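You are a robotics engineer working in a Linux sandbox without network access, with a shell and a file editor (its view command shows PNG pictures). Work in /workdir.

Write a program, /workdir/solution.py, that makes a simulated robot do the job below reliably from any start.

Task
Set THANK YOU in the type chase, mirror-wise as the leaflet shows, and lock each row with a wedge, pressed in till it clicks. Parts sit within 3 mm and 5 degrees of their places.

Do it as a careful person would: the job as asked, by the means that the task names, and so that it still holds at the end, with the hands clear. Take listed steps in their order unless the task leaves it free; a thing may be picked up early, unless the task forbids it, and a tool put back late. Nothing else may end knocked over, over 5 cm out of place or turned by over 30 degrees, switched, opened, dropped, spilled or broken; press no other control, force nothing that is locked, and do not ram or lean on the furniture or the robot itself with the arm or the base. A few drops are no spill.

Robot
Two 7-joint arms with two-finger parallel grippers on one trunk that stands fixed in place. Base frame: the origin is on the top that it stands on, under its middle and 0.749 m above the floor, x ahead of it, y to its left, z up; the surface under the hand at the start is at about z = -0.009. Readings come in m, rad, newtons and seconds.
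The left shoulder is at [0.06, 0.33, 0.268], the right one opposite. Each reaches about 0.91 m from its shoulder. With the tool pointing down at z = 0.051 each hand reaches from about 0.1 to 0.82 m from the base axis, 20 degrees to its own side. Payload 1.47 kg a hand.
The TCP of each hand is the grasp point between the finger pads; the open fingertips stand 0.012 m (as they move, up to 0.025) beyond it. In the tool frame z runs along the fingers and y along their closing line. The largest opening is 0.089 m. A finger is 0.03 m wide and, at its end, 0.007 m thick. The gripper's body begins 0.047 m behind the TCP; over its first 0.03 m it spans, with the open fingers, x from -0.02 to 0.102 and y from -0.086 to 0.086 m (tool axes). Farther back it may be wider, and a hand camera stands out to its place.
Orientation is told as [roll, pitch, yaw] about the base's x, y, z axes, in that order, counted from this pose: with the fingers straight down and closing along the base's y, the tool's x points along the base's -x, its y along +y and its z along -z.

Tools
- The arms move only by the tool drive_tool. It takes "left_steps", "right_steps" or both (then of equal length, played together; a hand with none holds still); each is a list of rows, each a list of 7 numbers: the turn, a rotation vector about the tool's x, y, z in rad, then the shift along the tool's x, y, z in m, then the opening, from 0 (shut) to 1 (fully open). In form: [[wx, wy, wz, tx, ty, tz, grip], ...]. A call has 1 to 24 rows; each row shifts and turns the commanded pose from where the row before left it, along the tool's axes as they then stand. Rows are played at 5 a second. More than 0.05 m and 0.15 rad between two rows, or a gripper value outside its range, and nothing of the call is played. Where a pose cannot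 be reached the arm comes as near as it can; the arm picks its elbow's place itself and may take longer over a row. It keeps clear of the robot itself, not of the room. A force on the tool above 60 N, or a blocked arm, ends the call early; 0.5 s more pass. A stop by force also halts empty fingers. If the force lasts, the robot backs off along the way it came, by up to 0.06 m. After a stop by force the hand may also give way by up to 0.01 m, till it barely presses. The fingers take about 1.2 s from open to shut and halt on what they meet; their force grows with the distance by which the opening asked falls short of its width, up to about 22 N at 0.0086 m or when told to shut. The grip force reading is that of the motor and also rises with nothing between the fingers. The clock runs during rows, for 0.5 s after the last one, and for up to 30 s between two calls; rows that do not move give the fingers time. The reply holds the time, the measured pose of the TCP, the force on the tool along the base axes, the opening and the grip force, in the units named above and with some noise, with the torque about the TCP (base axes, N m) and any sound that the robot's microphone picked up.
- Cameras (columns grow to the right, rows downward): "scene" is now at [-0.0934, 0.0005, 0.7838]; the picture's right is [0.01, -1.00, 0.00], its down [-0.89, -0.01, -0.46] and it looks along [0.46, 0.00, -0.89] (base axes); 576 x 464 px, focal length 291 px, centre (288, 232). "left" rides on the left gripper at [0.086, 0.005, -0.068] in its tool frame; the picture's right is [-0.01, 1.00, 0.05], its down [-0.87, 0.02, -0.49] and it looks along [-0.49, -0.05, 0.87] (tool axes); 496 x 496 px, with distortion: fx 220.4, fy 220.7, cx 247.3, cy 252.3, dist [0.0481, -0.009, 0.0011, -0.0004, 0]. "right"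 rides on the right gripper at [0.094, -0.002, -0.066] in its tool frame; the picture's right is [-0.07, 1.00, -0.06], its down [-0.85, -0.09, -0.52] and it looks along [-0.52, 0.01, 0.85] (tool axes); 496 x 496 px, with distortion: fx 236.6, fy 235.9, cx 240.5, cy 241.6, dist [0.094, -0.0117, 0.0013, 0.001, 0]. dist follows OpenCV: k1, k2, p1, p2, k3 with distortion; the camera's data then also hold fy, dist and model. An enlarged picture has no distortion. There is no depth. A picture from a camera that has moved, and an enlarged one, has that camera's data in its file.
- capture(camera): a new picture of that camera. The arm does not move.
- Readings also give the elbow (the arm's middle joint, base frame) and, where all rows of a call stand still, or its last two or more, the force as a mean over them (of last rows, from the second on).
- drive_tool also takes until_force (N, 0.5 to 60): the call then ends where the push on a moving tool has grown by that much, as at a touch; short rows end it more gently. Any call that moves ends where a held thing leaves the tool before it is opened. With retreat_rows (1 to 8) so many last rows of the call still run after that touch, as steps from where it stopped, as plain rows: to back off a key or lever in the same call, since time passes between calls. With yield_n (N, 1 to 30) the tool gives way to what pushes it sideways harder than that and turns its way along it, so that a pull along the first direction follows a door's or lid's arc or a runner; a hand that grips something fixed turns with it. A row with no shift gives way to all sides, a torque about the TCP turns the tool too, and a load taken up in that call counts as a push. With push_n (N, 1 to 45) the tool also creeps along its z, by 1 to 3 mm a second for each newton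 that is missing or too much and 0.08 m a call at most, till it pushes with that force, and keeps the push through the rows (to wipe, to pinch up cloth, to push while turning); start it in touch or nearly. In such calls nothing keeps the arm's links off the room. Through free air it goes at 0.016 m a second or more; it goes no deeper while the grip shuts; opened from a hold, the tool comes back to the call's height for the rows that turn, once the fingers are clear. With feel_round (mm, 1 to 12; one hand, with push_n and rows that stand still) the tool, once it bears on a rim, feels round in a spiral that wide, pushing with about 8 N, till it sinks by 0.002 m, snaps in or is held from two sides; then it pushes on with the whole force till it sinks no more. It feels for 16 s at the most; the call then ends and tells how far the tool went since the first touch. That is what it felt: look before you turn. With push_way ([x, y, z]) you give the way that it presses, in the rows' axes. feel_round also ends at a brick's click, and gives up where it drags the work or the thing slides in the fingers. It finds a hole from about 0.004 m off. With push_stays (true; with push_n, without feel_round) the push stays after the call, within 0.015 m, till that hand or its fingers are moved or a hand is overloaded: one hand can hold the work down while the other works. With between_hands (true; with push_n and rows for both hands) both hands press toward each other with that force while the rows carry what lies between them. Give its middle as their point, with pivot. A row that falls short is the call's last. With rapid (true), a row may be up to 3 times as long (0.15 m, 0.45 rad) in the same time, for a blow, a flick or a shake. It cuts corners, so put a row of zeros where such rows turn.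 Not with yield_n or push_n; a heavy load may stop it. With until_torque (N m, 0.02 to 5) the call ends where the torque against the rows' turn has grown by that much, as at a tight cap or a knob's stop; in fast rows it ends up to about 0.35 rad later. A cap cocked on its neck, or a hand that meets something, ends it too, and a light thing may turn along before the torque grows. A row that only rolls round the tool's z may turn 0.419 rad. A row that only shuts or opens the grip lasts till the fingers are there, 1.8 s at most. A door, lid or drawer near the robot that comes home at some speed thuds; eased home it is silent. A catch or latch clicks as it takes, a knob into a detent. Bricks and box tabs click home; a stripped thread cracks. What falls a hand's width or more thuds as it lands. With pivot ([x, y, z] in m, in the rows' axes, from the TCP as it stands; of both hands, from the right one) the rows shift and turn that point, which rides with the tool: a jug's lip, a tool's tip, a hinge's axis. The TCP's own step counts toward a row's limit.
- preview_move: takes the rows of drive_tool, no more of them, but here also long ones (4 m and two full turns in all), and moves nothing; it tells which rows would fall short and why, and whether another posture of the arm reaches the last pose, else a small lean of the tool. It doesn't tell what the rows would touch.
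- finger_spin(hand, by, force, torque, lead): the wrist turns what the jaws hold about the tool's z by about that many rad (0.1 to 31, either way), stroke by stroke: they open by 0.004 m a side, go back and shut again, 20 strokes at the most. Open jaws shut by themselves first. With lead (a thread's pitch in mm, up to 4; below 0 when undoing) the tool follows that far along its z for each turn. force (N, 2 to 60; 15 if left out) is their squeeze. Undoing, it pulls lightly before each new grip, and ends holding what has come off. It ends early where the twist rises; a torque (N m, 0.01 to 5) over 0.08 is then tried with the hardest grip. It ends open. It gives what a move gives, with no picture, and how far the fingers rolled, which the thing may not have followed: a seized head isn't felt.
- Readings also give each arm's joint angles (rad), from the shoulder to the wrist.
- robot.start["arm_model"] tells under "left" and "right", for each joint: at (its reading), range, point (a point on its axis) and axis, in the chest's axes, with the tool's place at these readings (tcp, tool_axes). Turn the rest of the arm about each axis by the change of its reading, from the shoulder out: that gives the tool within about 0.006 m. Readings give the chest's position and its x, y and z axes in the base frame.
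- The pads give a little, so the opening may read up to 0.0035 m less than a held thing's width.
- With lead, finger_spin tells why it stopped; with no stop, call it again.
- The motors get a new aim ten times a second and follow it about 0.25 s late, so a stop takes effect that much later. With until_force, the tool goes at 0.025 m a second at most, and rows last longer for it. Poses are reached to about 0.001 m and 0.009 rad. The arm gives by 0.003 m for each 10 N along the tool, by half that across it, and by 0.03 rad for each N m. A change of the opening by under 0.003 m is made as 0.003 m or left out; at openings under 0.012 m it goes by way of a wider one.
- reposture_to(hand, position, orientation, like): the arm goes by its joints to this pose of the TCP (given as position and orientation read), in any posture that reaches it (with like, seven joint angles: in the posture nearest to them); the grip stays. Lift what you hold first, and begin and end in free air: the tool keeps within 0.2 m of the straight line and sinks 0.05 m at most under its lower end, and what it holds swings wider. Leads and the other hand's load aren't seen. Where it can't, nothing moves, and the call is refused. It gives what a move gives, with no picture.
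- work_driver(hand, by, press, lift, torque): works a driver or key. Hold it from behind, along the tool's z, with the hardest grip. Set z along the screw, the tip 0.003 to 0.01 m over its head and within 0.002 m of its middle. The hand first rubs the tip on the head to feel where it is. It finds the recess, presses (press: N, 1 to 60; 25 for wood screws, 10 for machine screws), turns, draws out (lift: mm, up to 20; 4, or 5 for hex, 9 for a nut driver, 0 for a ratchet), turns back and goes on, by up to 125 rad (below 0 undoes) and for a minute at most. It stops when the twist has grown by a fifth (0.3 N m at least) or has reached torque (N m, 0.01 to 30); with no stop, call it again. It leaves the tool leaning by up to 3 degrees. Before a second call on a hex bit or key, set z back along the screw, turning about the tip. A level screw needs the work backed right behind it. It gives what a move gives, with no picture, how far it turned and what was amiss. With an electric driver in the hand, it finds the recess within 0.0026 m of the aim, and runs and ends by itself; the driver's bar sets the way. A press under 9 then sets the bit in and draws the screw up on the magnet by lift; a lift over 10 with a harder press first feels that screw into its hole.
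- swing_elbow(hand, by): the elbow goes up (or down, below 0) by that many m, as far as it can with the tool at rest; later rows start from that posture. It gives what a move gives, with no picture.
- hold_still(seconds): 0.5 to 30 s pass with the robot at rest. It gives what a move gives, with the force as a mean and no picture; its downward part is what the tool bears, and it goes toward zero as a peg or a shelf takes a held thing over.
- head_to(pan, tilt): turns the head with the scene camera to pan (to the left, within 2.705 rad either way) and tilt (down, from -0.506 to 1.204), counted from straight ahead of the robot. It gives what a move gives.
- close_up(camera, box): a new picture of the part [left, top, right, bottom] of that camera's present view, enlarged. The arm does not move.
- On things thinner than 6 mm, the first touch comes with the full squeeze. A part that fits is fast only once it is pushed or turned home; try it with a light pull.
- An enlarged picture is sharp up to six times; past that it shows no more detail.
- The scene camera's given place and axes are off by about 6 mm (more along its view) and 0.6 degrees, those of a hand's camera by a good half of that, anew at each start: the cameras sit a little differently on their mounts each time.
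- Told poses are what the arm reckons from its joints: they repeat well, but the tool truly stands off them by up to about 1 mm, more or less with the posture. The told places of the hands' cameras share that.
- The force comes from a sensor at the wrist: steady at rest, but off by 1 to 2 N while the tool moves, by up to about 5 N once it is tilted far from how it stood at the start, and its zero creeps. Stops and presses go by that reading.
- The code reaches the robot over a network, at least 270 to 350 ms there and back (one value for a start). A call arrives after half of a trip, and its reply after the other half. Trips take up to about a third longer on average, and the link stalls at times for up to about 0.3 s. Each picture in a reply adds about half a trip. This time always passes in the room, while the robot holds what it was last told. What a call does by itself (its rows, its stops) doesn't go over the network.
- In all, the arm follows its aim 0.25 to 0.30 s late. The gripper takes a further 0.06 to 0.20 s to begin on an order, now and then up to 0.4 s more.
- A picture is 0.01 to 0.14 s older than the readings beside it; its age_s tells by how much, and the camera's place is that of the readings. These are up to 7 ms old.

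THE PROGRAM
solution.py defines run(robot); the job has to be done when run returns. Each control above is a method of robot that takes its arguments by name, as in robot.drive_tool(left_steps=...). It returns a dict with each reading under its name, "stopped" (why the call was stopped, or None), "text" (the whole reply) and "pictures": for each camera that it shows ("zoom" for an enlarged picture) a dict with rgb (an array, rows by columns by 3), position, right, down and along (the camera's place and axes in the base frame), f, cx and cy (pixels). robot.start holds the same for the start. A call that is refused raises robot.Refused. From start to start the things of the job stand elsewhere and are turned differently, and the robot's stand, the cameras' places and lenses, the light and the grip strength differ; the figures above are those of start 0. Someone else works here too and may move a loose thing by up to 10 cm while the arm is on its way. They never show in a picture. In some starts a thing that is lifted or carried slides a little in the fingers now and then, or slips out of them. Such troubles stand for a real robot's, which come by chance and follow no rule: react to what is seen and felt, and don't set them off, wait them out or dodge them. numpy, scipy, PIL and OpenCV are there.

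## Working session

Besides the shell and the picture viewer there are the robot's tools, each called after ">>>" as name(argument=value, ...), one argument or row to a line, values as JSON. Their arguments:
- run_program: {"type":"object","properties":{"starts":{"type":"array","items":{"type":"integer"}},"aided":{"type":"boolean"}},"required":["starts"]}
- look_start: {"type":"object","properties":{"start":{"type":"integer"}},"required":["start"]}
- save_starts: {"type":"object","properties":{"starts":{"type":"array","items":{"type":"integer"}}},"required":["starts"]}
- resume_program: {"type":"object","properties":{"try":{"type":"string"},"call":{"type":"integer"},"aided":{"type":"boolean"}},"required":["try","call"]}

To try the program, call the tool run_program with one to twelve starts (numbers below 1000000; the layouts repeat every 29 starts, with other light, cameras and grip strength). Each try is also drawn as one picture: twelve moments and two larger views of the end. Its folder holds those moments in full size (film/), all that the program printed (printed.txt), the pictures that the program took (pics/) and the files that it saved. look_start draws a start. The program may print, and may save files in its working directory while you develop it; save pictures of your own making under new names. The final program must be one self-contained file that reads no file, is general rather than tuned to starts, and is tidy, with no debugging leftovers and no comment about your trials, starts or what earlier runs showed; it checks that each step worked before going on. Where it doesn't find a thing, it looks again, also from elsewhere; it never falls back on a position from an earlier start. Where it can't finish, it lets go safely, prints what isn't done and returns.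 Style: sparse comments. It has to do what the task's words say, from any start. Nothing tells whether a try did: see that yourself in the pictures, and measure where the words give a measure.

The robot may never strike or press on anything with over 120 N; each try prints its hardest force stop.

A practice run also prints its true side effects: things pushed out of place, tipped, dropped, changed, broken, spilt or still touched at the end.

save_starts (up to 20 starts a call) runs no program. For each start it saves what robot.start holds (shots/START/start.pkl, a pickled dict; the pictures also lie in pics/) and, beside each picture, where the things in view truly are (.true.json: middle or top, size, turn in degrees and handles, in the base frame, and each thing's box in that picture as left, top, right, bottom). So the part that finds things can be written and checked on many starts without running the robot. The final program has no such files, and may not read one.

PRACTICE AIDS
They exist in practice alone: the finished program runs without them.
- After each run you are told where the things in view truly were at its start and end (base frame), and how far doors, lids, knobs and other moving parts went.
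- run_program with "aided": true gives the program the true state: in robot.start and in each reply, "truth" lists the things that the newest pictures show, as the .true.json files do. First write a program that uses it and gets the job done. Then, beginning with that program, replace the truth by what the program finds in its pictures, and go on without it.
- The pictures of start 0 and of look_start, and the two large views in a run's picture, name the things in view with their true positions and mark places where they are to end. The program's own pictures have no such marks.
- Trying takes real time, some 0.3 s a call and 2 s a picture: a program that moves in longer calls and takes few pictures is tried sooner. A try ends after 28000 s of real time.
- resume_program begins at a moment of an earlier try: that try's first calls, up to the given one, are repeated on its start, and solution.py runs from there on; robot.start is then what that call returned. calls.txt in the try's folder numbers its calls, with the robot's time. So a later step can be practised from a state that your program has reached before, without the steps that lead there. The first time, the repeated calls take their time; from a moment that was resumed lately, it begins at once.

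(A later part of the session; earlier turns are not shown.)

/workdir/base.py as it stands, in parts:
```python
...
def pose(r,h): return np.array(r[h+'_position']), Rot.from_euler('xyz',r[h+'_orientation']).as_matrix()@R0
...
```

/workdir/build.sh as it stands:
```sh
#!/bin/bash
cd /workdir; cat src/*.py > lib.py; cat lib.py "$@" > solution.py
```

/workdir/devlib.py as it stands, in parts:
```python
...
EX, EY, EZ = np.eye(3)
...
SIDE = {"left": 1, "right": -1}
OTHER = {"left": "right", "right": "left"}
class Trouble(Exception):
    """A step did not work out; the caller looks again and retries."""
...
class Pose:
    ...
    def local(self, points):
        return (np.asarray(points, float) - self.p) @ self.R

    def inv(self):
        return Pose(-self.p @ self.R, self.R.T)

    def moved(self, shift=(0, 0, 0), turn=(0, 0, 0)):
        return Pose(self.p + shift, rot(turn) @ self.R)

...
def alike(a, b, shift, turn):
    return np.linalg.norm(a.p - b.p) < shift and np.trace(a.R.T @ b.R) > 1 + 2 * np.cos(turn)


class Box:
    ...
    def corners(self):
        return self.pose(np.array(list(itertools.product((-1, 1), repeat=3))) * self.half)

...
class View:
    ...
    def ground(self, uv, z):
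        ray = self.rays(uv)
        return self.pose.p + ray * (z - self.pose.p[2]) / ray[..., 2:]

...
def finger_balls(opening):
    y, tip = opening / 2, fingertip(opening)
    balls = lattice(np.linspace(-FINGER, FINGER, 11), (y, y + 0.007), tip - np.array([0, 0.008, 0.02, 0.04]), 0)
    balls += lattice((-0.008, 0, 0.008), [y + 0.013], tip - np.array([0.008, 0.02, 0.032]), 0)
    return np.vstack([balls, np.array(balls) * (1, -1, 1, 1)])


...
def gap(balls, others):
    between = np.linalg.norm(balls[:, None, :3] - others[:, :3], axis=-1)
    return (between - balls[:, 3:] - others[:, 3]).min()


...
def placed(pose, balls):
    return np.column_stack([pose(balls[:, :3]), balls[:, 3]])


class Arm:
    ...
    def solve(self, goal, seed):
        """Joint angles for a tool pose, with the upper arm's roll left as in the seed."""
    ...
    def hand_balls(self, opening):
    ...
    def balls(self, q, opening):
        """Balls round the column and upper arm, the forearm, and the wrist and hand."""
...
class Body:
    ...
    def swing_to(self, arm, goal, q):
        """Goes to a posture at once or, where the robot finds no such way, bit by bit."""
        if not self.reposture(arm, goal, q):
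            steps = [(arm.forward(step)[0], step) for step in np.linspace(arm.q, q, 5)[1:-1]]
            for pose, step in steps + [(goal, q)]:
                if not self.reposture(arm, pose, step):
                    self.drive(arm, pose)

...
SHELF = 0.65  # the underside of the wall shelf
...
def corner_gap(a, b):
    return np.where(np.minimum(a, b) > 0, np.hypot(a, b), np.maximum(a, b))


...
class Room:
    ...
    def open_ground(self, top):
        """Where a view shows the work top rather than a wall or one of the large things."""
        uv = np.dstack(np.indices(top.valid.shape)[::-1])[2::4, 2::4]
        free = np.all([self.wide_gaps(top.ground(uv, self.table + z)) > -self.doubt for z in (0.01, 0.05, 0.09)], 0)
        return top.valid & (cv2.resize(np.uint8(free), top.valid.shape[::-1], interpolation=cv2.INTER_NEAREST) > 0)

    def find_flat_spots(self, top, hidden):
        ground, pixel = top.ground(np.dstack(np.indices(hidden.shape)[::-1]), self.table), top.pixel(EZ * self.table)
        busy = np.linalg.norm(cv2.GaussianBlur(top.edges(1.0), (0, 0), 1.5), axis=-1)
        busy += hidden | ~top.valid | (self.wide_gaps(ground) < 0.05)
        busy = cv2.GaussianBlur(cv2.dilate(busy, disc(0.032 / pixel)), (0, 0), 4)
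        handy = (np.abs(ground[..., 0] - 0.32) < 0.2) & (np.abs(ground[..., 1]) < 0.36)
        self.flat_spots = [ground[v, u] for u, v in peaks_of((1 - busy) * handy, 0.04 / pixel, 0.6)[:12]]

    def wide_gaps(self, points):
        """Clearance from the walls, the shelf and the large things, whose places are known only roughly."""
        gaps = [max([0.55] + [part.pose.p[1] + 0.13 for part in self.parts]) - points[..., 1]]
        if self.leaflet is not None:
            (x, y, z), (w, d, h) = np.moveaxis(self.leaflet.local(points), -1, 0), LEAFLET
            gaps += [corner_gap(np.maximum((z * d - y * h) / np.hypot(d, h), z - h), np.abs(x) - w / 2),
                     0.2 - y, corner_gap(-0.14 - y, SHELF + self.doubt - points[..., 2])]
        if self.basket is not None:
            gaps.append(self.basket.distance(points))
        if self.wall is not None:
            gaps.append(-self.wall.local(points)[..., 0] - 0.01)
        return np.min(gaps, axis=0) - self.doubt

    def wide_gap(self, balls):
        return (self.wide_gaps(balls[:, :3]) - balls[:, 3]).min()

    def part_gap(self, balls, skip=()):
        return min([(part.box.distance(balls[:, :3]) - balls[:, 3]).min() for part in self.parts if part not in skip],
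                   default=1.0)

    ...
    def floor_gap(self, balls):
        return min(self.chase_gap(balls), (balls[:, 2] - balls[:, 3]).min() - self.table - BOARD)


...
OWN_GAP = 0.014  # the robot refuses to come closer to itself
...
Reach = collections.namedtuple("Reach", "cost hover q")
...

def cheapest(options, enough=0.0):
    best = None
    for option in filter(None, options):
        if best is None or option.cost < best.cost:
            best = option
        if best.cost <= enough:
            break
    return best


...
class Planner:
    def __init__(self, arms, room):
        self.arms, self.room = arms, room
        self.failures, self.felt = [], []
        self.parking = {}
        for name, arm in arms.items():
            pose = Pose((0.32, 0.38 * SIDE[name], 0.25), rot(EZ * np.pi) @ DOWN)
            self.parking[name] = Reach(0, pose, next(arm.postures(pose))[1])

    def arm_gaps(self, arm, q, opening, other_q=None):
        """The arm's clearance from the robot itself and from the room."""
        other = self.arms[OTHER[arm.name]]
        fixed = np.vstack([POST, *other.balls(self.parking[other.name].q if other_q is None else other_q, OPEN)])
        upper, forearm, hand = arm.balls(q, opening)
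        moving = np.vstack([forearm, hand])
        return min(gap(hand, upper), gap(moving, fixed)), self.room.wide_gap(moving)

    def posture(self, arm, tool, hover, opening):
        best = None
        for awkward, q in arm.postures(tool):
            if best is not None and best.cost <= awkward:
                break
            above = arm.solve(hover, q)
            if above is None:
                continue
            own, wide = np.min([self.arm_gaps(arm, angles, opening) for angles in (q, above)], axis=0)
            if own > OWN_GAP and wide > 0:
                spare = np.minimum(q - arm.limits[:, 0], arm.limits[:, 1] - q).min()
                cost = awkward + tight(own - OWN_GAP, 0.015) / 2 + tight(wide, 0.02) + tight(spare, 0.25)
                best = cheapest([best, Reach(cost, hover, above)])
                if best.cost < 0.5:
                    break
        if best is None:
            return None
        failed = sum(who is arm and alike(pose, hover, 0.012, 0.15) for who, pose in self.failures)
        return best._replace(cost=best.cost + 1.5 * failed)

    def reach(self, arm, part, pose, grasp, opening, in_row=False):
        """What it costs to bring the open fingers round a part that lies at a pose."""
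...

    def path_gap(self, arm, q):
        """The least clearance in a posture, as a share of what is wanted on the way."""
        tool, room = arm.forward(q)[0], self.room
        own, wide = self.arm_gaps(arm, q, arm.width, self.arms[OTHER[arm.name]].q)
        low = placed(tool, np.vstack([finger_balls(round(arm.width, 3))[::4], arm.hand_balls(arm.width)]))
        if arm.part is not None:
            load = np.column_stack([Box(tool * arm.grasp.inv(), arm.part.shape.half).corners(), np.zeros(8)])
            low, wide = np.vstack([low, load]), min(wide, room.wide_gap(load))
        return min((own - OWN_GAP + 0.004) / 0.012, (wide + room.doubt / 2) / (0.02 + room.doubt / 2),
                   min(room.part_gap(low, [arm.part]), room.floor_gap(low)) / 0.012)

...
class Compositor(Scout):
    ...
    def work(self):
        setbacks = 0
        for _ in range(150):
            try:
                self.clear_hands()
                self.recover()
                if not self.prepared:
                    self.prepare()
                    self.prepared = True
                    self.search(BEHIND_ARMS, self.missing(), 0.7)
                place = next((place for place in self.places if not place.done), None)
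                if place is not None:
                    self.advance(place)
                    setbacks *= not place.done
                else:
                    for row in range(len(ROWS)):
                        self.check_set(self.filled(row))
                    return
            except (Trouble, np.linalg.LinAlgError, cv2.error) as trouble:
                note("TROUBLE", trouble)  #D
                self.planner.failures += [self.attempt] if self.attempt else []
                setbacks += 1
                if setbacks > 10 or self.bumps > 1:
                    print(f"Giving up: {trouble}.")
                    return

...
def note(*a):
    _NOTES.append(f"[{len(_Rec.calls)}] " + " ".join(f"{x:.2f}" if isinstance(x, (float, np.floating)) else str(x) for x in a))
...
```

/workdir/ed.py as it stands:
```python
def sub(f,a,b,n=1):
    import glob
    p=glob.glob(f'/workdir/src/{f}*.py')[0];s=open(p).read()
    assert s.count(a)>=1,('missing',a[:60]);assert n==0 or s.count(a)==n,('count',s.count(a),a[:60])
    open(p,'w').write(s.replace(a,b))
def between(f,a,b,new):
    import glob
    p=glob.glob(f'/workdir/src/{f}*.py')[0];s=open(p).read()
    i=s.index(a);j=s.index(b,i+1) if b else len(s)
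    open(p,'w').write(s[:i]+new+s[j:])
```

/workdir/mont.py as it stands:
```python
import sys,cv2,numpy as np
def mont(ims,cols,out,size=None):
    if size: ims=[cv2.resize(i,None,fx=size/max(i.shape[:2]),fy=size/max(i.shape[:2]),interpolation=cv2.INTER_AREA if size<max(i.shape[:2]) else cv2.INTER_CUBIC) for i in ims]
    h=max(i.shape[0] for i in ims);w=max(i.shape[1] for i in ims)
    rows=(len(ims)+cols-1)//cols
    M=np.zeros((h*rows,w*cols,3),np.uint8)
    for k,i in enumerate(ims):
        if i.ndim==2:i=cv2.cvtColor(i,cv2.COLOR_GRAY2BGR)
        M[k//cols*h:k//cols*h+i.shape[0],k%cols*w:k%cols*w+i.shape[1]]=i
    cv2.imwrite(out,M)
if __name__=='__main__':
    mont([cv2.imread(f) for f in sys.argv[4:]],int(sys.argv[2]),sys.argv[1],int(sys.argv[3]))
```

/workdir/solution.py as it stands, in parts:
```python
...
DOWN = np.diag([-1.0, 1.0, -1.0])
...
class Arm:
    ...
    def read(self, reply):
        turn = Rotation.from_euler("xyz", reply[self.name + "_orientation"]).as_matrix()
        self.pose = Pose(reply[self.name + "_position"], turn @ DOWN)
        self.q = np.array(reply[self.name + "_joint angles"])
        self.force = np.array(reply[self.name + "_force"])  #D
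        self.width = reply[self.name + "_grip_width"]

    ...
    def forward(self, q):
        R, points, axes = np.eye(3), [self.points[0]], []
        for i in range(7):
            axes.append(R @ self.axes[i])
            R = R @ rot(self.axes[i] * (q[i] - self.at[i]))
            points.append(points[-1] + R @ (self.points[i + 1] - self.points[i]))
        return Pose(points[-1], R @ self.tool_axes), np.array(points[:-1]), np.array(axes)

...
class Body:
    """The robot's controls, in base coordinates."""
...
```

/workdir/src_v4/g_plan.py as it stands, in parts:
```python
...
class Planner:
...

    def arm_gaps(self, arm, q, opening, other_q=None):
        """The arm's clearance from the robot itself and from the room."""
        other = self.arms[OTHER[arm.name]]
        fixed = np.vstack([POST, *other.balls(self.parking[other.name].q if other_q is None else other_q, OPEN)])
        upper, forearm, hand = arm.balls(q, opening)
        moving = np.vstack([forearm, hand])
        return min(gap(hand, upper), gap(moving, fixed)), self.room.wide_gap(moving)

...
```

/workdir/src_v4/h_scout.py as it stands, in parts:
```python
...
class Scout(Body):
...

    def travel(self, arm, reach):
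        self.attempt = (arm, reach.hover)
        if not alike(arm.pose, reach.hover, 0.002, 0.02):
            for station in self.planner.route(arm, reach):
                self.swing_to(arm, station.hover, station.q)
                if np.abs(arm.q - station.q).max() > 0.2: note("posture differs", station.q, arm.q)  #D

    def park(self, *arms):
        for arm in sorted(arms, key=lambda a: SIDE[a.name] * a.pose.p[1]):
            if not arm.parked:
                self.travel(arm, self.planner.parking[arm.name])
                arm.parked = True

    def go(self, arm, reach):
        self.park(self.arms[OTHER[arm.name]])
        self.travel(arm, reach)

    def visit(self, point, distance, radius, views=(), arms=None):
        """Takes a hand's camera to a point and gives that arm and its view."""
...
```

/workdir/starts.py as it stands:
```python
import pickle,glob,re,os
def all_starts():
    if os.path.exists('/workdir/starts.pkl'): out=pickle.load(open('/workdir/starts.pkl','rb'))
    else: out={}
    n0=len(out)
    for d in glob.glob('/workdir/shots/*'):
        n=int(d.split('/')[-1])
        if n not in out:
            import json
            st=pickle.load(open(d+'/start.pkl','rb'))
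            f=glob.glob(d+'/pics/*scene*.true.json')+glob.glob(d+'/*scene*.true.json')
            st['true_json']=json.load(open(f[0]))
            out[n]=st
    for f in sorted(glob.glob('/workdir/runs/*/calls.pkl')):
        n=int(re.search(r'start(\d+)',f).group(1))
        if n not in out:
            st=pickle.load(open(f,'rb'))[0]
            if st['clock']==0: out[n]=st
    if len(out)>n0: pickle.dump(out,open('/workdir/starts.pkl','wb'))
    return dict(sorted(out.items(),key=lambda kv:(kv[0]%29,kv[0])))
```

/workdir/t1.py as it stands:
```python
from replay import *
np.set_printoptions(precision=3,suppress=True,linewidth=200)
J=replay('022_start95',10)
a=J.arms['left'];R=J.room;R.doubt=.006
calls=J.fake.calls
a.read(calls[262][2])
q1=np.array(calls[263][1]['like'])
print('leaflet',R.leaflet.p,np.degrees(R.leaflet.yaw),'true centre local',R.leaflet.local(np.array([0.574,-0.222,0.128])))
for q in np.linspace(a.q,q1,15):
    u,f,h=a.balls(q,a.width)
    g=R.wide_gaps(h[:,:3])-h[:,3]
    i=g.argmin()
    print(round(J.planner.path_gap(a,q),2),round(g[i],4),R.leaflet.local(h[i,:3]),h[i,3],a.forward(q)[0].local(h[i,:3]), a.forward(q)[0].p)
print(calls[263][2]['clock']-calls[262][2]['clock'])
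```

View /workdir/v1.png

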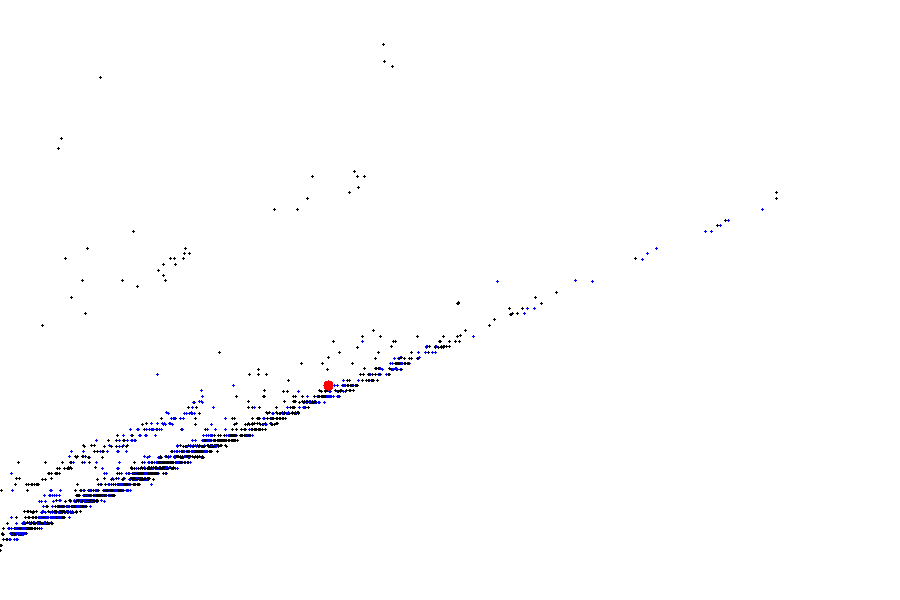

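```bash
cd /workdir && cat build.sh dev/main.py dev/log.py && cat > dev/exp.py <<'E'

def run(robot):
    B = Body(robot) if False else None
    def leaf(r): return [t['centre'] for t in r.get('truth', []) if t['name'] == 'type leaflet']
    r = robot.capture(camera='scene'); print('start', leaf(r), robot.start['left_joint angles'])
    def go(i):
        p, o, q = STEPS[i]
        r = robot.reposture_to(hand='left', position=p, orientation=o, like=q)
        print(i, leaf(r), r['left_position'], r['left_force'], r['clock'], r['stopped'])
    for i in range(1, 7):
        go(i)
        if i in (3, 4): robot.capture(camera='right'); robot.capture(camera='scene')
    for i in (4, 2, 0): go(i)
    go(6); print(leaf(robot.capture(camera='scene')))
    go(0); print(leaf(robot.capture(camera='scene')))
E
cat >> t1.py <<'E'
S=[]
for q in np.linspace(a.q,q1,7):
    P=a.forward(q)[0]
    S.append((P.p.tolist(),Rotation.from_matrix(P.R@DOWN).as_euler('xyz').tolist(),q.tolist()))
open('solution.py','w').write('STEPS='+repr(S)+'\n'+open('dev/exp.py').read())
E
python3 t1.py >/dev/null; head -c 300 solution.py
```

```text
#!/bin/bash
cd /workdir; cat src/*.py > lib.py; cat lib.py "$@" > solution.py
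_run = run
def run(robot):
    rec = _Rec(robot)
    try: _run(rec)
    except Exception:
        note(_tb.format_exc()); print(_tb.format_exc()[-400:])
    print("calls", len(_Rec.calls), "cpu", round(_time.process_time()), "troubles", [n[:70] for n in _NOTES if "TROUBLE" in n][:6])
    _dump(robot)


import pickle as _pk, time as _time, traceback as _tb
np.set_printoptions(precision=2, suppress=True, linewidth=170)
_NOTES = []
def note(*a):
    _NOTES.append(f"[{len(_Rec.calls)}] " + " ".join(f"{x:.2f}" if isinstance(x, (float, np.floating)) else str(x) for x in a))
def _ps(p):
    return "None" if p is None else f"{p.p*1e3} y{np.degrees(np.arctan2(-p.R[0,1],p.R[1,1])):.1f} t{np.degrees(np.arccos(np.clip(p.R[2,2],-1,1))):.1f}"
class _Rec:
    calls = []
    def __init__(s, robot): s._r = robot; s.start = robot.start; s.Refused = robot.Refused
    def __getattr__(s, name):
        def f(**k):
            try: r = getattr(s._r, name)(**k)
            except s.Refused as e:
                _Rec.calls.append((name, k, str(e))); note("REFUSED", name, e); raise
            _Rec.calls.append((name, k, r))
            std = ("left_", "right_", "clock", "chest", "head", "left joints", "right joints")
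            extra = [l for l in r["text"].splitlines() if not l.startswith(std)] if "clock" in r else []
            extra = [l for l in extra if "as much as was asked" not in l and not l.startswith(("stops so far", "hardest press"))]
            if extra: note(name, r["clock"], " | ".join(extra)[:230])
            return r
        return f
def _dump(robot):
    _pk.dump((robot.start, _Rec.calls), open("calls.pkl", "wb"))
    open("notes.txt", "w").write("\n".join(_NOTES) + "\n")
STEPS=[([0.5039814551253972, 0.14461631291781743, 0.09285432970962496], [-0.0005792056005310409, -0.4872596436009644, 0.594556974022917], [0.49, 0.169, 0.021, 2.332, -0.866, 0.586, -1.314]), ([0.48716768133622385, 0.11264350193818334, 0.08127080351143404], [-0.15924491797088525, -0.27440585269858464
```

>>> resume_program(
  try="022_start95",
  call=263,
  aided=true,
)

```text
start 95: the program ran to its end; ended at 529 s after 18 calls; force stops 0; side effects: none; picture: runs/023_start95/film.png
truly, at the start (base frame, m): type chase middle [0.267, -0.154, 0.004], turned 0.0 degrees; letter t block middle [0.342, -0.316, 0.015], turned 72.0 degrees; letter h block middle [0.374, -0.41, 0.015], turned -9.0 degrees; letter a block middle [0.26, -0.431, 0.015], turned -66.0 degrees; letter n block middle [0.45, 0.08, 0.015], turned -148.0 degrees; letter k block middle [0.339, 0.128, 0.015], turned -127.0 degrees; letter y block middle [0.509, 0.148, 0.012], turned -146.0 degrees; letter o block middle [0.28, -0.288, 0.015], turned -177.0 degrees; letter u block middle [0.299, 0.0, 0.015], turned 102.0 degrees; locking wedge middle [0.41, 0.139, 0.01], turned 161.0 degrees; locking wedge middle [0.249, -0.274, 0.01], turned 148.0 degrees; type leaflet middle [0.574, -0.222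, 0.128], turned -101.0 degrees; right type board middle [0.309, -0.376, -0.001], turned -102.0 degrees; left type board middle [0.377, 0.074, -0.001], turned -104.0 degrees; yellow star t-shirt middle [0.509, 0.308, 0.031], its own corners (two of the hem, then the upper outer ends) [[0.5, 0.229, 0.001], [0.504, 0.302, 0.001], [0.614, 0.34, 0.0], [0.424, 0.267, 0.0]], the middle of its top edge [0.545, 0.387, 0.004], 20% lying open; shirt basket middle [0.517, 0.303, 0.04], turned -10.0 degrees
truly, at the end (base frame, m): type chase middle [0.267, -0.154, 0.004], turned 0.0 degrees; letter t block middle [0.339, -0.124, 0.014], turned 0.0 degrees; letter h block middle [0.31, -0.124, 0.014], turned 0.0 degrees; letter a block middle [0.278, -0.124, 0.014], turned 0.0 degrees; letter n block middle [0.246, -0.125, 0.014], turned -180.0 degrees; letter k block middle [0.213, -0.124, 0.014], turned 0.0 degrees; letter y block middle [0.431, -0.041, 0.013], turned -14.0 degrees; letter o block middle [0.28, -0.288, 0.015], turned -177.0 degrees; letter u block middle [0.299, 0.0, 0.015], turned 102.0 degrees; locking wedge middle [0.41, 0.139, 0.01], turned 162.0 degrees; locking wedge middle [0.188, -0.124, 0.012], turned -180.0 degrees; left type board middle [0.377, 0.074, -0.001], turned -104.0 degrees; yellow star t-shirt middle [0.509, 0.308, 0.031], its own corners (two of the hem, then the upper outer ends) [[0.5, 0.229, 0.001], [0.504, 0.302, 0.001], [0.614, 0.34, 0.0], [0.424, 0.267, 0.0]], the middle of its top edge [0.545, 0.387, 0.004], 20% lying open; shirt basket middle [0.517, 0.303, 0.04], turned -10.0 degrees; right type board middle [0.309, -0.376, -0.001], turned -102.0 degrees; type leaflet middle [0.574, -0.222, 0.128], turned -101.0 degrees
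start [[0.574, -0.222, 0.128]] [0.49, 0.169, 0.021, 2.332, -0.866, 0.586, -1.314]
1 [[0.574, -0.222, 0.128]] [0.4874, 0.1122, 0.0813] [0.4, 0.5, 0.4] 504.9 None
2 [[0.574, -0.222, 0.128]] [0.4649, 0.0711, 0.0712] [0.1, 0.5, -0.3] 506.4 None
3 [[0.574, -0.222, 0.128]] [0.4389, 0.02, 0.0666] [0.3, 0.4, 0.2] 507.9 None
4 [[0.574, -0.222, 0.128]] [0.4118, -0.0388, 0.0692] [0.2, 0.5, 0.2] 510.7 stopped (left hand): the held thing left the tool; the commanded pose is now the measured one
5 [[0.574, -0.222, 0.128]] [0.3872, -0.1031, 0.0816] [-0.1, 1.0, 0.0] 513.1 None
6 [[0.574, -0.222, 0.128]] [0.367, -0.1684, 0.1036] [0.1, 0.6, -0.3] 514.6 None
4 [[0.574, -0.222, 0.128]] [0.4118, -0.0382, 0.0698] [-0.2, 0.0, -0.1] 516.6 None
2 [[0.574, -0.222, 0.128]] [0.4649, 0.071, 0.071] [0.2, 0.4, 0.7] 518.5 None
0 [[0.574, -0.222, 0.128]] [0.504, 0.1453, 0.0931] [0.0, 0.1, 0.3] 520.5 None
6 [[0.574, -0.222, 0.128]] [0.3677, -0.1681, 0.1037] [0.0, 0.7, 0.0] 524.2 None
[[0.574, -0.222, 0.128]]
0 [[0.574, -0.222, 0.128]] [0.504, 0.1445, 0.0928] [0.5, 0.2, 1.1] 528.3 None
[[0.574, -0.222, 0.128]]
```

```bash
cd /workdir && cat > e1.py <<'E'
from ed import *
sub('f','corner_gap(-0.14 - y, SHELF','corner_gap(-0.21 - y, SHELF')
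sub('g','''        """The arm's clearance from the robot itself and from the room."""''','''        """The arm's clearance from the robot itself, and the forearm's and the hand's from the room."""''')
sub('g','''        moving = np.vstack([forearm, hand])
        return min(gap(hand, upper), gap(moving, fixed)), self.room.wide_gap(moving)
''','''        own = min(gap(hand, upper), gap(np.vstack([forearm, hand]), fixed))
        return own, self.room.wide_gap(forearm), self.room.wide_gap(hand)
''')
sub('g','''            own, wide = np.min([self.arm_gaps(arm, angles, opening) for angles in (q, above)], axis=0)
''','''            gaps = np.array([self.arm_gaps(arm, angles, opening) for angles in (q, above)])
            own, wide = gaps[:, 0].min(), gaps[:, 1:].min()
''')
between('g','    def path_gap(self, arm, q):',None,'''    def path_gaps(self, arm, q):
        """The clearances in a posture, as shares of what is wanted on the way."""
        tool, room = arm.forward(q)[0], self.room
        own, forearm, hand = self.arm_gaps(arm, q, arm.width, self.arms[OTHER[arm.name]].q)
        low = placed(tool, np.vstack([finger_balls(round(arm.width, 3))[::4], arm.hand_balls(arm.width)]))
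        if arm.part is not None:
            load = np.column_stack([Box(tool * arm.grasp.inv(), arm.part.shape.half).corners(), np.zeros(8)])
            low, hand = np.vstack([low, load]), min(hand, room.wide_gap(load))
        wide = (np.array([forearm, hand]) + room.doubt / 2) / (0.02 + room.doubt / 2)
        below = min(room.part_gap(low, [arm.part]), room.floor_gap(low))
        return np.r_[(own - OWN_GAP + 0.004) / 0.012, wide, below / 0.012]

    def eased(self, arm, q):
        """A posture close by that has more room."""
        for _ in range(4):
            q = min(np.clip(q + 0.08 * np.vstack([np.zeros(7), np.eye(7), -np.eye(7)]), *(arm.limits + (0.1, -0.1)).T),
                    key=lambda angles: np.exp(-2 * np.minimum(self.path_gaps(arm, angles), 1.5)).sum())
        return q

    def detours(self, arm, reach):
        """Lists of postures through which the arm may go to a reach, the simplest first."""
        def lifted(pose, q, rise):
            return arm.solve(pose.moved(EZ * rise), q)

        def tucked(q):
            return np.array([q[0] + q[2], -0.6, 0, 2.65, 0, 1.09, q[6]])

        yield []
        for rise in (0.04, 0.11):
            first, last = lifted(arm.pose, arm.q, rise), lifted(reach.hover, reach.q, rise)
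            yield from ([last], [first], [first, last])
        halfway = (arm.q + reach.q) / 2
        between = Pose((arm.pose.p + reach.hover.p) / 2, arm.forward(halfway)[0].R)
        yield from ([lifted(between.moved(EX * x), halfway, 0.03)] for x in (0, 0.08, -0.08, 0.16, -0.16))
        yield [lifted(arm.pose, arm.q, 0.23 - arm.pose.p[2])]
        leave, enter = self.eased(arm, arm.q), self.eased(arm, reach.q)
        yield from ([leave], [enter], [leave, enter])
        for middle in ([tucked(halfway)], [tucked(arm.q), tucked(reach.q)]):
            yield from (middle, [first, *middle, last], [leave, *middle, enter])
        scatter = np.random.default_rng(0).normal(size=(60, 7)) * (0.25, 0.25, 0.1, 0.35, 0.3, 0.3, 0.5)
        yield from ([np.clip(q, *(arm.limits + (0.1, -0.1)).T)] for q in np.linspace(arm.q, reach.q, 60) + scatter)

    def route(self, arm, reach):
        """Stations through which the arm gets to a reach by its joints. It may be tight only near a tight end."""
        ends = [(q, self.path_gaps(arm, q)) for q in (arm.q, reach.q)]
        floor = np.minimum(0, np.min([gaps for _, gaps in ends], axis=0) - 0.25)

        def lack(q):
            gaps = self.path_gaps(arm, q)
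            wanted = np.minimum(1, np.min([there + 2.5 * stride(q, end) for end, there in ends], axis=0))
            return ((wanted - gaps) / np.maximum(wanted, 0.3)).max() if np.all(gaps > floor) else np.inf

        @functools.cache
        def leg(a, b):
            worst = -np.inf
            for q in np.linspace(a, b, int(stride(a, b) / 0.05) + 3)[1:]:
                if (worst := max(worst, lack(q))) >= least:
                    break
            return worst

        best, least = None, np.inf
        for stations in self.detours(arm, reach):
            if all(q is not None for q in stations):
                worst = max(leg(tuple(a), tuple(b)) for a, b in itertools.pairwise([arm.q, *stations, reach.q]))
                if worst < least:
                    best, least = stations, worst - 0.05
                if least < 0.1:
                    break
        if best is None:
            raise Trouble(f"no free way was found for the {arm.name} arm")
        self.lack = least + 0.05  #D
        return [Reach(0, arm.forward(q)[0], q) for q in best] + [reach]
''')
sub('g','''def cheapest(options''','''def stride(a, b):
    return np.abs(np.subtract(a, b) * (1, 1, 1, 1, 0.7, 0.7, 0.3)).max()


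def cheapest(options''')
E
python3 e1.py && cat > t1.py <<'E'
from replay import *
from starts import all_starts
import time
np.set_printoptions(precision=2,suppress=True,linewidth=200)
S=all_starts()
class R0:
    class Refused(Exception): pass
for n,st in S.items():
    r=R0();r.start=st
    J=Compositor(r);R=J.room;P=J.planner;o=f'{n}:'
    def top(a,q):
        f=a.balls(q,.089)[1];y=R.leaflet.local(f[:,:3])[:,1]
        return max([0]+list((f[:,2]+f[:,3])[y>-0.24]))
    for a in sorted(J.arms.values(), key=lambda a: SIDE[a.name] * a.pose.p[1]):
        t=time.time()
        try: rt=P.route(a,P.parking[a.name])
        except Trouble as e: o+=f' !!{e}';continue
        qs=np.vstack([np.linspace(u,v,40) for u,v in itertools.pairwise([a.q]+[s.q for s in rt])])
        G=np.array([P.path_gaps(a,q) for q in qs])
        if len(rt)>1 or G.min()<.6 : o+=f' {a.name[0]} n{len(rt)} lack {P.lack:.2f} g0 {G[0]} min {G.min(0)} top {top(a,a.q):.3f}->{max(top(a,q) for q in qs):.3f} dq {rt[0].q-a.q if len(rt)>1 else ""}'
        a.q,a.pose=rt[-1].q,rt[-1].hover
    if len(o)>5: print(o)
E
time python3 t1.py
```

```text
0: l n2 lack 0.12 g0 [19.42  0.03  1.24 26.3 ] min [11.25  0.03  1.24 10.18] top 0.660->0.660 dq [-0.19 -0.07 -0.09  0.72  0.41  0.17 -0.45] r n2 lack -0.04 g0 [19.63  0.05  3.81 19.88] min [11.49  0.05  1.7  19.58] top 0.540->0.594 dq [-1.02  0.62  0.59  0.14  0.7  -0.48  0.92]
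87: l n2 lack 0.13 g0 [17.36  0.72  3.55 20.54] min [11.46  0.72  2.42 19.58] top 0.634->0.641 dq [-0.08 -0.77 -0.11  0.61  0.05  0.17  1.35]
1: r n2 lack 0.05 g0 [17.28  0.86  2.16 20.35] min [11.51  0.86  1.42  6.83] top 0.634->0.635 dq [-0.26 -0.08 -0.04  0.71  0.4   0.19 -0.61] l n2 lack -1.25 g0 [17.55 -0.11 -1.23 22.13] min [11.5  -0.11 -1.23 18.51] top 0.613->0.613 dq [0.08 0.   0.16 0.08 0.   0.   0.  ]
30: r n2 lack 0.36 g0 [18.65  0.91  1.85 20.61] min [11.48  0.64  1.19  7.01] top 0.633->0.637 dq [-0.23 -0.08 -0.08  0.71  0.41  0.19 -0.67] l n1 lack -0.48 g0 [20.1  -1.06 -2.15 27.3 ] min [11.48 -1.06 -2.15 19.58] top 0.655->0.655 dq 
59: r n2 lack 0.05 g0 [19.29  0.12  2.1  24.15] min [10.28  0.12  1.69  9.19] top 0.656->0.656 dq [-0.19 -0.06 -0.1   0.7   0.41  0.18 -0.57] l n2 lack -0.67 g0 [17.75  0.37 -0.55 20.73] min [11.47  0.37 -0.55 17.47] top 0.620->0.620 dq [0.08 0.   0.08 0.08 0.   0.   0.  ]
88: r n2 lack 0.54 g0 [17.65  0.87  1.72 19.14] min [10.31  0.46  1.29  6.  ] top 0.634->0.634 dq [-0.25 -0.07 -0.04  0.7   0.4   0.2  -0.58] l n1 lack -0.45 g0 [18.8  -1.19 -2.55 27.37] min [11.48 -1.19 -2.55 19.58] top 0.630->0.630 dq 
2: r n2 lack 0.16 g0 [20.1  -0.72  0.97 18.28] min [ 7.77 -0.72  0.97  6.18] top 0.608->0.630 dq [-0.94  0.48  0.68  0.52  0.24  0.18  1.27]
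60: r n2 lack 0.04 g0 [16.97  0.71  2.02 24.36] min [11.49  0.71  2.02 17.92] top 0.633->0.633 dq [-0.09  0.06  0.    0.2   0.01 -0.24 -0.04]
3: r n2 lack -0.01 g0 [15.    0.03  0.99 26.92] min [10.42  0.03  0.99 18.21] top 0.639->0.639 dq [0.   0.16 0.   0.16 0.   0.   0.  ]
4: l n2 lack -0.19 g0 [16.96  1.19  2.78 22.45] min [11.48  1.19  2.41 19.58] top 0.615->0.624 dq [-0.77  0.    0.43  0.03  0.2   0.03  1.12] r n2 lack 0.02 g0 [16.52  0.17  2.8  22.36] min [11.48  0.17  2.46 17.45] top 0.634->0.634 dq [-0.09  0.12  0.28  0.13 -0.34 -0.05  0.29]
33: r n4 lack -0.21 g0 [14.48 -0.08  2.97 22.  ] min [10.52 -0.08  2.62 12.79] top 0.628->0.628 dq [0.   0.16 0.   0.16 0.   0.   0.  ]
62: r n4 lack 0.01 g0 [16.28 -0.12  2.81 22.38] min [11.03 -0.12  2.81 15.74] top 0.635->0.635 dq [0.08 0.08 0.08 0.08 0.   0.   0.  ]
5: l n4 lack 0.19 g0 [17.18 -0.2   4.04 18.83] min [11.3  -0.2   2.31 11.49] top 0.618->0.618 dq [0.   0.24 0.   0.08 0.   0.   0.  ]
34: l n2 lack 0.05 g0 [19.08  0.38  2.6  22.9 ] min [11.47  0.38  2.43 16.05] top 0.642->0.642 dq [-0.18  0.08  0.41  0.21  0.39  0.1   1.25]
63: l n2 lack -0.17 g0 [16.05  0.77  2.34 23.55] min [11.48  0.77  2.34 17.91] top 0.639->0.639 dq [-0.02  0.04  0.    0.16  0.01 -0.2  -0.01]
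6: r n1 lack 0.12 g0 [18.06  0.48  0.93 27.1 ] min [11.48  0.48  0.93 19.58] top 0.648->0.648 dq 
7: l n2 lack -0.21 g0 [15.77  1.52  0.84 18.96] min [ 9.38  1.2   0.84 17.35] top 0.614->0.627 dq [ 0.31 -0.23  0.02  0.37  0.04 -0.22 -0.35]
8: r n1 lack 0.03 g0 [18.17  0.43  2.24 23.8 ] min [11.47  0.43  2.24 19.58] top 0.653->0.653 dq 
66: r n2 lack -0.39 g0 [12.34  0.94  0.77 27.51] min [ 8.17  0.94  0.77 17.92] top 0.632->0.632 dq [-0.24  0.07  0.    0.34  0.01 -0.37 -0.11]
10: r n4 lack -0.10 g0 [15.29  0.36  3.   21.92] min [11.03  0.36  3.   15.74] top 0.633->0.633 dq [0.08 0.08 0.   0.   0.   0.   0.  ]
39: r n2 lack 0.09 g0 [16.1   0.59  3.55 20.55] min [11.08  0.59  3.4  13.74] top 0.625->0.625 dq [0.   0.08 0.08 0.16 0.   0.   0.  ]
11: l n2 lack 0.09 g0 [19.39  0.2   2.14 24.05] min [11.47  0.2   2.14 16.81] top 0.625->0.625 dq [-0.18  0.09  0.41  0.22  0.39  0.08  1.25]
12: r n1 lack -0.05 g0 [16.36  0.26  0.6  27.91] min [11.5   0.26  0.6  19.58] top 0.657->0.657 dq 
70: r n1 lack -0.04 g0 [15.15  0.18  0.58 27.96] min [11.49  0.18  0.58 19.58] top 0.656->0.656 dq 
13: l n2 lack 0.12 g0 [17.07  0.05  1.91 24.62] min [11.    0.05  1.57  9.11] top 0.658->0.658 dq [-0.28 -0.06 -0.01  0.71  0.39  0.18 -0.5 ] r n1 lack 0.02 g0 [12.15  0.6   0.85 27.29] min [11.47  0.6   0.85 19.58] top 0.644->0.644 dq 
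42: l n2 lack 0.02 g0 [20.1   0.18  1.57 24.37] min [10.89  0.18  1.37  8.78] top 0.655->0.655 dq [-0.19 -0.06 -0.09  0.71  0.41  0.18 -0.49] r n1 lack -0.32 g0 [18.02  1.45  0.53 22.2 ] min [11.48  1.45  0.53 19.58] top 0.613->0.613 dq 
71: l n2 lack 0.10 g0 [15.86  1.18  1.26 16.51] min [ 7.84  0.9   1.26 14.48] top 0.625->0.630 dq [ 0.3  -0.22  0.03  0.36  0.03 -0.21 -0.35]
100: l n2 lack -0.15 g0 [15.75 -0.15  1.5  25.67] min [ 8.   -0.15  1.5  19.58] top 0.670->0.670 dq [ 0.3  -0.21  0.03  0.36  0.03 -0.23 -0.35]
14: r n2 lack 0.13 g0 [14.18  0.07  3.47 20.75] min [11.49  0.07  2.71 19.58] top 0.592->0.598 dq [-0.62  0.01  0.43  0.12  0.28 -0.04  1.24]
15: l n2 lack 0.34 g0 [17.39 -0.69  3.52 19.42] min [11.47 -0.69  2.43 19.42] top 0.617->0.626 dq [-0.78  0.17  0.45 -0.07  0.33 -0.01  1.06]
44: l n2 lack 0.11 g0 [17.33 -2.75  3.01 19.1 ] min [11.47 -2.75  2.43 19.1 ] top 0.590->0.622 dq [-0.91  0.4   0.55  0.    0.53 -0.22  0.96]
73: l n2 lack 0.06 g0 [18.97  0.58  3.99 18.22] min [11.48  0.58  2.43 13.35] top 0.599->0.599 dq [-0.2   0.07  0.45  0.16  0.39  0.17  1.25]
16: l n2 lack 0.03 g0 [20.1   0.86  2.51 23.15] min [11.5   0.86  1.66  7.95] top 0.634->0.634 dq [-0.19 -0.09 -0.09  0.74  0.42  0.17 -0.47]
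18: l n2 lack -0.33 g0 [14.04  0.61  1.5  25.66] min [11.46  0.61  1.5  17.92] top 0.643->0.643 dq [ 0.    0.04  0.    0.23 -0.   -0.27  0.  ] r n2 lack 0.02 g0 [13.53 -0.29  2.62 22.87] min [11.46 -0.29  1.71 19.58] top 0.583->0.623 dq [-0.87  0.48  0.43 -0.04  0.47 -0.33  0.93]
47: l n2 lack 0.10 g0 [16.57  0.73  1.65 21.44] min [11.48  0.73  0.94 17.91] top 0.639->0.639 dq [-0.01  0.02  0.    0.1  -0.01 -0.12  0.01]
19: l n2 lack -0.03 g0 [16.26 -1.3   2.04 24.3 ] min [11.49 -1.3   1.74 19.58] top 0.593->0.600 dq [-0.75  0.23  0.36 -0.04  0.29 -0.12  1.04]
48: l n2 lack -0.01 g0 [16.65 -3.12  3.47 20.75] min [11.48 -3.12  2.21 19.58] top 0.551->0.583 dq [-0.88  0.44  0.51 -0.    0.52 -0.27  0.97]
20: l n2 lack -0.16 g0 [18.41  0.12  1.05 26.79] min [11.47  0.12  1.05 17.9 ] top 0.662->0.662 dq [-0.    0.02  0.    0.28 -0.01 -0.3   0.01]
49: l n2 lack 0.06 g0 [20.1   0.84  1.7  22.64] min [11.5   0.84  1.67 14.74] top 0.635->0.636 dq [0.   0.   0.   0.24 0.   0.   0.  ]
78: l n2 lack 0.14 g0 [15.31  0.93  2.31 20.  ] min [11.48  0.86  1.47 17.92] top 0.635->0.639 dq [-0.    0.01  0.    0.05 -0.   -0.07  0.  ] r n1 lack 0.03 g0 [14.25  0.3   0.9  27.16] min [11.5   0.3   0.9  19.58] top 0.651->0.651 dq 
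107: l n2 lack 0.08 g0 [18.86  0.86  2.43 19.4 ] min [11.47  0.86  1.73 17.92] top 0.639->0.639 dq [-0.    0.01  0.    0.04 -0.   -0.05  0.  ]
real	0m34.174s
user	0m33.773s
sys	0m0.552s
```

```bash
cd /workdir && cat > e1.py <<'E'
from ed import *
sub('f','''    def wide_gaps(self, points):
        """Clearance from the walls, the shelf and the large things, whose places are known only roughly."""''','''    def wide_gaps(self, points):
        """Clearance from each of the walls, the shelf and the large things, whose places are known only roughly."""''')
sub('f','return np.min(gaps, axis=0) - self.doubt','return np.array(gaps) - self.doubt')
sub('f','''        free = np.all([self.wide_gaps(top.ground(uv, self.table + z)) > -self.doubt for z in (0.01, 0.05, 0.09)], 0)
''','''        gaps = [self.wide_gaps(top.ground(uv, self.table + z)) for z in (0.01, 0.05, 0.09)]
        free = np.min(gaps, axis=(0, 1)) > -self.doubt
''')
sub('f','(self.wide_gaps(ground) < 0.05)','(self.wide_gaps(ground).min(0) < 0.05)')
sub('g','''    def arm_gaps(self, arm, q, opening, other_q=None):
        """The arm's clearance from the robot itself, and the forearm's and the hand's from the room."""''','''    def arm_gaps(self, arm, q, opening, other_q=None, load=np.empty((0, 4))):
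        """The arm's clearance from the robot itself, then from each large thing in the room."""''')
sub('g','''        own = min(gap(hand, upper), gap(np.vstack([forearm, hand]), fixed))
        return own, self.room.wide_gap(forearm), self.room.wide_gap(hand)
''','''        moving = np.vstack([forearm, hand, load])
        own = min(gap(hand, upper), gap(moving, fixed))
        return np.r_[own, (self.room.wide_gaps(moving[:, :3]) - moving[:, 3]).min(1)]
''')
between('g','        tool, room = arm.forward(q)[0], self.room\n        own, forearm','    def eased','''        tool, room, load = arm.forward(q)[0], self.room, np.empty((0, 4))
        if arm.part is not None:
            load = np.column_stack([Box(tool * arm.grasp.inv(), arm.part.shape.half).corners(), np.zeros(8)])
        gaps = self.arm_gaps(arm, q, arm.width, self.arms[OTHER[arm.name]].q, load)
        hand = np.vstack([finger_balls(round(arm.width, 3))[::4], arm.hand_balls(arm.width)])
        low = np.vstack([placed(tool, hand), load])
        return np.r_[(gaps[0] - OWN_GAP + 0.004) / 0.012, (gaps[1:] + room.doubt / 2) / (0.02 + room.doubt / 2),
                     min(room.part_gap(low, [arm.part]), room.floor_gap(low)) / 0.012]

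''')
E
python3 e1.py; grep -n "wide_gaps" src/*.py; sed -n '/def path_gaps/,/def detours/p' src/g_plan.py; sed -i 's/ g0 {G\[0\]} min {G.min(0)}/ drop {(np.minimum(G[0],1)-np.minimum(G.min(0),1)).max():.2f}/; s/ dq {rt\[0\].q-a.q if len(rt)>1 else ""}//' t1.py; time python3 t1.py
```

```text
src/f_room.py:136:        gaps = [self.wide_gaps(top.ground(uv, self.table + z)) for z in (0.01, 0.05, 0.09)]
src/f_room.py:143:        busy += hidden | ~top.valid | (self.wide_gaps(ground).min(0) < 0.05)
src/f_room.py:148:    def wide_gaps(self, points):
src/f_room.py:162:        return (self.wide_gaps(balls[:, :3]) - balls[:, 3]).min()
src/g_plan.py:104:        return np.r_[own, (self.room.wide_gaps(moving[:, :3]) - moving[:, 3]).min(1)]
    def path_gaps(self, arm, q):
        """The clearances in a posture, as shares of what is wanted on the way."""
        tool, room, load = arm.forward(q)[0], self.room, np.empty((0, 4))
        if arm.part is not None:
            load = np.column_stack([Box(tool * arm.grasp.inv(), arm.part.shape.half).corners(), np.zeros(8)])
        gaps = self.arm_gaps(arm, q, arm.width, self.arms[OTHER[arm.name]].q, load)
        hand = np.vstack([finger_balls(round(arm.width, 3))[::4], arm.hand_balls(arm.width)])
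        low = np.vstack([placed(tool, hand), load])
        return np.r_[(gaps[0] - OWN_GAP + 0.004) / 0.012, (gaps[1:] + room.doubt / 2) / (0.02 + room.doubt / 2),
                     min(room.part_gap(low, [arm.part]), room.floor_gap(low)) / 0.012]

    def eased(self, arm, q):
        """A posture close by that has more room."""
        for _ in range(4):
            q = min(np.clip(q + 0.08 * np.vstack([np.zeros(7), np.eye(7), -np.eye(7)]), *(arm.limits + (0.1, -0.1)).T),
                    key=lambda angles: np.exp(-2 * np.minimum(self.path_gaps(arm, angles), 1.5)).sum())
        return q

    def detours(self, arm, reach):
0: l n2 lack 0.12 drop 0.00 top 0.660->0.660 r n2 lack -0.04 drop 0.00 top 0.540->0.594
87: l n2 lack 0.13 drop 0.00 top 0.634->0.641
1: r n2 lack 0.05 drop 0.00 top 0.634->0.635 l n2 lack -0.55 drop 0.00 top 0.613->0.613
30: r n2 lack 0.36 drop 0.36 top 0.633->0.637 l n1 lack -0.03 drop 0.00 top 0.655->0.655
59: r n2 lack 0.05 drop 0.00 top 0.656->0.656 l n2 lack -0.47 drop 0.00 top 0.620->0.620
88: r n2 lack 0.54 drop 0.54 top 0.634->0.634 l n1 lack -0.03 drop 0.00 top 0.630->0.630
2: r n2 lack 0.16 drop 0.00 top 0.608->0.630
60: r n2 lack 0.04 drop 0.00 top 0.633->0.633
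3: r n2 lack -0.01 drop 0.00 top 0.639->0.639
4: l n2 lack -0.19 drop 0.00 top 0.615->0.624 r n4 lack 0.16 drop 0.00 top 0.634->0.644
33: r n4 lack -0.15 drop 0.00 top 0.628->0.628
62: r n4 lack 0.06 drop 0.00 top 0.635->0.636
5: l n4 lack 0.19 drop 0.00 top 0.618->0.618
34: l n2 lack 0.05 drop 0.00 top 0.642->0.642
63: l n2 lack -0.17 drop 0.00 top 0.639->0.639
6: r n1 lack 0.12 drop 0.00 top 0.648->0.648
7: l n2 lack -0.21 drop 0.00 top 0.614->0.627
8: r n1 lack 0.03 drop 0.00 top 0.653->0.653
66: r n2 lack -0.40 drop 0.00 top 0.632->0.632
10: r n2 lack -0.14 drop 0.00 top 0.633->0.633
39: r n2 lack 0.09 drop 0.00 top 0.625->0.625
11: l n2 lack 0.09 drop 0.00 top 0.625->0.625
12: r n1 lack -0.15 drop 0.00 top 0.657->0.657
70: r n1 lack -0.11 drop 0.00 top 0.656->0.656
13: l n2 lack 0.12 drop 0.00 top 0.658->0.658 r n1 lack -0.01 drop 0.00 top 0.644->0.644
42: l n2 lack 0.02 drop 0.00 top 0.655->0.655 r n1 lack -0.32 drop 0.00 top 0.613->0.613
71: l n2 lack 0.10 drop 0.10 top 0.625->0.630
100: l n2 lack -0.15 drop 0.00 top 0.670->0.670
14: r n2 lack 0.13 drop 0.00 top 0.592->0.598
15: l n2 lack 0.34 drop 0.00 top 0.617->0.626
44: l n2 lack 0.11 drop 0.00 top 0.590->0.622
73: l n2 lack 0.06 drop 0.00 top 0.599->0.599
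16: l n2 lack 0.03 drop 0.00 top 0.634->0.634
18: l n2 lack -0.33 drop 0.00 top 0.643->0.643 r n2 lack 0.02 drop 0.00 top 0.583->0.623
47: l n2 lack 0.10 drop 0.06 top 0.639->0.639
19: l n2 lack -0.03 drop 0.00 top 0.593->0.600
48: l n2 lack -0.01 drop 0.00 top 0.551->0.583
20: l n2 lack -0.16 drop 0.00 top 0.662->0.662
49: l n2 lack 0.06 drop 0.00 top 0.635->0.636
78: l n2 lack 0.14 drop 0.07 top 0.635->0.639 r n1 lack 0.03 drop 0.00 top 0.651->0.651
107: l n2 lack 0.08 drop 0.00 top 0.639->0.639
real	0m31.205s
user	0m30.947s
sys	0m0.484s
```

```bash
cd /workdir && cat > e1.py <<'E'
from ed import *
sub('g','''        self.failures, self.felt = [], []
''','''        self.failures, self.felt, self.blocks = [], [], []
''')
sub('g','''        return np.r_[(gaps[0] - OWN_GAP + 0.004) / 0.012, (gaps[1:] + room.doubt / 2) / (0.02 + room.doubt / 2),
                     min(room.part_gap(low, [arm.part]), room.floor_gap(low)) / 0.012]
''','''        from_block = min([np.abs(q - block)[:4].max() for who, block in self.blocks if who is arm], default=1)
        return np.r_[(gaps[0] - OWN_GAP + 0.004) / 0.012, (gaps[1:] + room.doubt / 2) / (0.02 + room.doubt / 2),
                     min(room.part_gap(low, [arm.part]), room.floor_gap(low)) / 0.012, from_block / 0.12 - 1]
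''')
between('h','    def travel(self, arm, reach):','    def park(self','''    def travel(self, arm, reach):
        """Follows a route. An arm that meets something goes back, and later routes keep off that posture."""
        self.attempt = (arm, reach.hover)
        if alike(arm.pose, reach.hover, 0.002, 0.02):
            return
        for station in self.planner.route(arm, reach):
            pose, q, bumps = arm.pose, arm.q, self.bumps
            try:
                self.swing_to(arm, station.hover, station.q)
                if np.abs(arm.q - station.q).max() > 0.2: note("posture differs", station.q, arm.q)  #D
            except Trouble:
                if self.bumps > bumps:
                    self.planner.blocks.append((arm, arm.q))
                    self.swing_to(arm, pose, q)
                raise
        if self.planner.lack > 0.3: note("route lack", self.planner.lack)  #D

''')
sub('i','self.bumps > 1:','self.bumps > 2:')
E
python3 e1.py; sed -n '/def travel/,/def go/p' src/h_scout.py | head -30; (python3 t_plan.py 0 1 2 3 4 5 6 7 8 9 > /tmp/p1 & python3 t_plan.py 10 11 12 13 14 15 16 17 18 19 20 > /tmp/p2; wait); cat /tmp/p1 /tmp/p2
```

```text
    def travel(self, arm, reach):
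        """Follows a route. An arm that meets something goes back, and later routes keep off that posture."""
        self.attempt = (arm, reach.hover)
        if alike(arm.pose, reach.hover, 0.002, 0.02):
            return
        for station in self.planner.route(arm, reach):
            pose, q, bumps = arm.pose, arm.q, self.bumps
            try:
                self.swing_to(arm, station.hover, station.q)
                if np.abs(arm.q - station.q).max() > 0.2: note("posture differs", station.q, arm.q)  #D
            except Trouble:
                if self.bumps > bumps:
                    self.planner.blocks.append((arm, arm.q))
                    self.swing_to(arm, pose, q)
                raise
        if self.planner.lack > 0.3: note("route lack", self.planner.lack)  #D

    def park(self, *arms):
        for arm in sorted(arms, key=lambda a: SIDE[a.name] * a.pose.p[1]):
            if not arm.parked:
                self.travel(arm, self.planner.parking[arm.name])
                arm.parked = True

    def go(self, arm, reach):
10: T(l0) H(r0) A(l3/0)(l0) N(l0) K(l0) w(l3/30)(r1/60 21)(l0) Y(l4/15)(l0) O(r1 21) U(r3) w(l3/0)(r1/60 33)(l0) 15s
11: T(l3 21) H(r0) A(r0) N(l3/30)(l0) K(l2) w(r3/0)(l1/60 12)(l0) Y(l0) O(l0) U(l0) w(r3/0)(l1/60 12)(l0) 6s
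12: T(r0) H(l0) A(r0) N(l0) K(r0) w(r3/0)(r1/60)(r0) Y(r3/30)(r0) O(r0) U(r2) w(r2/53 12)(r0) 6s
13: T(r1) H(l0) A(r3/33)(r0) N(r1) K(r3/15)(l0 21) w(l3/15)(l1/60 12)(r1) Y(r1) O(l1) U(l2 22) w(l2/53F)(l1 22) 15s
14: T(r3) H(l0) A(r0) N(l4/15 21)(r0) K(l0) w(r3/15)(r1/60 13)(l0) Y(r3/30)(l1) O(l3/15)(r0) U(l1) w(r1/60 13)(l0) 13s
15: T(r0) H(l4/30)(l0) A(r3/22)(r0) N(r0) K(l0) w(r1/53)(r0) Y(l3/15)(r0) O(l0) U(r0) w(r3/34 33)(r0) 6s
16: T(r3) H(l0) A(r0) N(l0) K(l0) w(l3/15)(l1/60 13)(l0) Y(r1) O(r2) U(r0) w(l3/0)(l1/60 22)(l0) 7s
17: T(r0) H(l1) A(r0) N(r0) K(l3/15)(l0) w(r1/60 12)(l0) Y(l0) O(l0) U(r0) w(r1/60 22)(l0) 4s
18: T(l0) H(r1) A(r3/30)(r0) N(l0) K(r0) w(r3/0)(r1/60 13)(r0) Y(l0) O(l2) U(r1) w(r3/15)(r1/60 13)(r0) 9s
19: T(r0) H(l0) A(r0) N(l1) K(r0) w(r3/0)(l1/60 12)(l0) Y(l0) O(r0) U(l0) w(l1/60 13)(l0) 2s
20: T(r3/0)(l0) H(r0) A(r5/30)(r0) N(l0) K(l0) w(l2/53 22)(l0) Y(l0) O(l0) U(r0) w(l3/15 12)(l1/60)(r0) 19sTraceback (most recent call last):
  File "/workdir/t_plan.py", line 33, in <module>
    arms,room,P=setup(s);t0=time.time();o=f'{s}:'
                ~~~~~^^^
  File "/workdir/t_plan.py", line 13, in setup
    arms={n:Arm(n,st) for n in SIDE};room=Room();P=Planner(arms,room);c=D['type chase']
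                               ^^^^
NameError: name 'SIDE' is not defined
```

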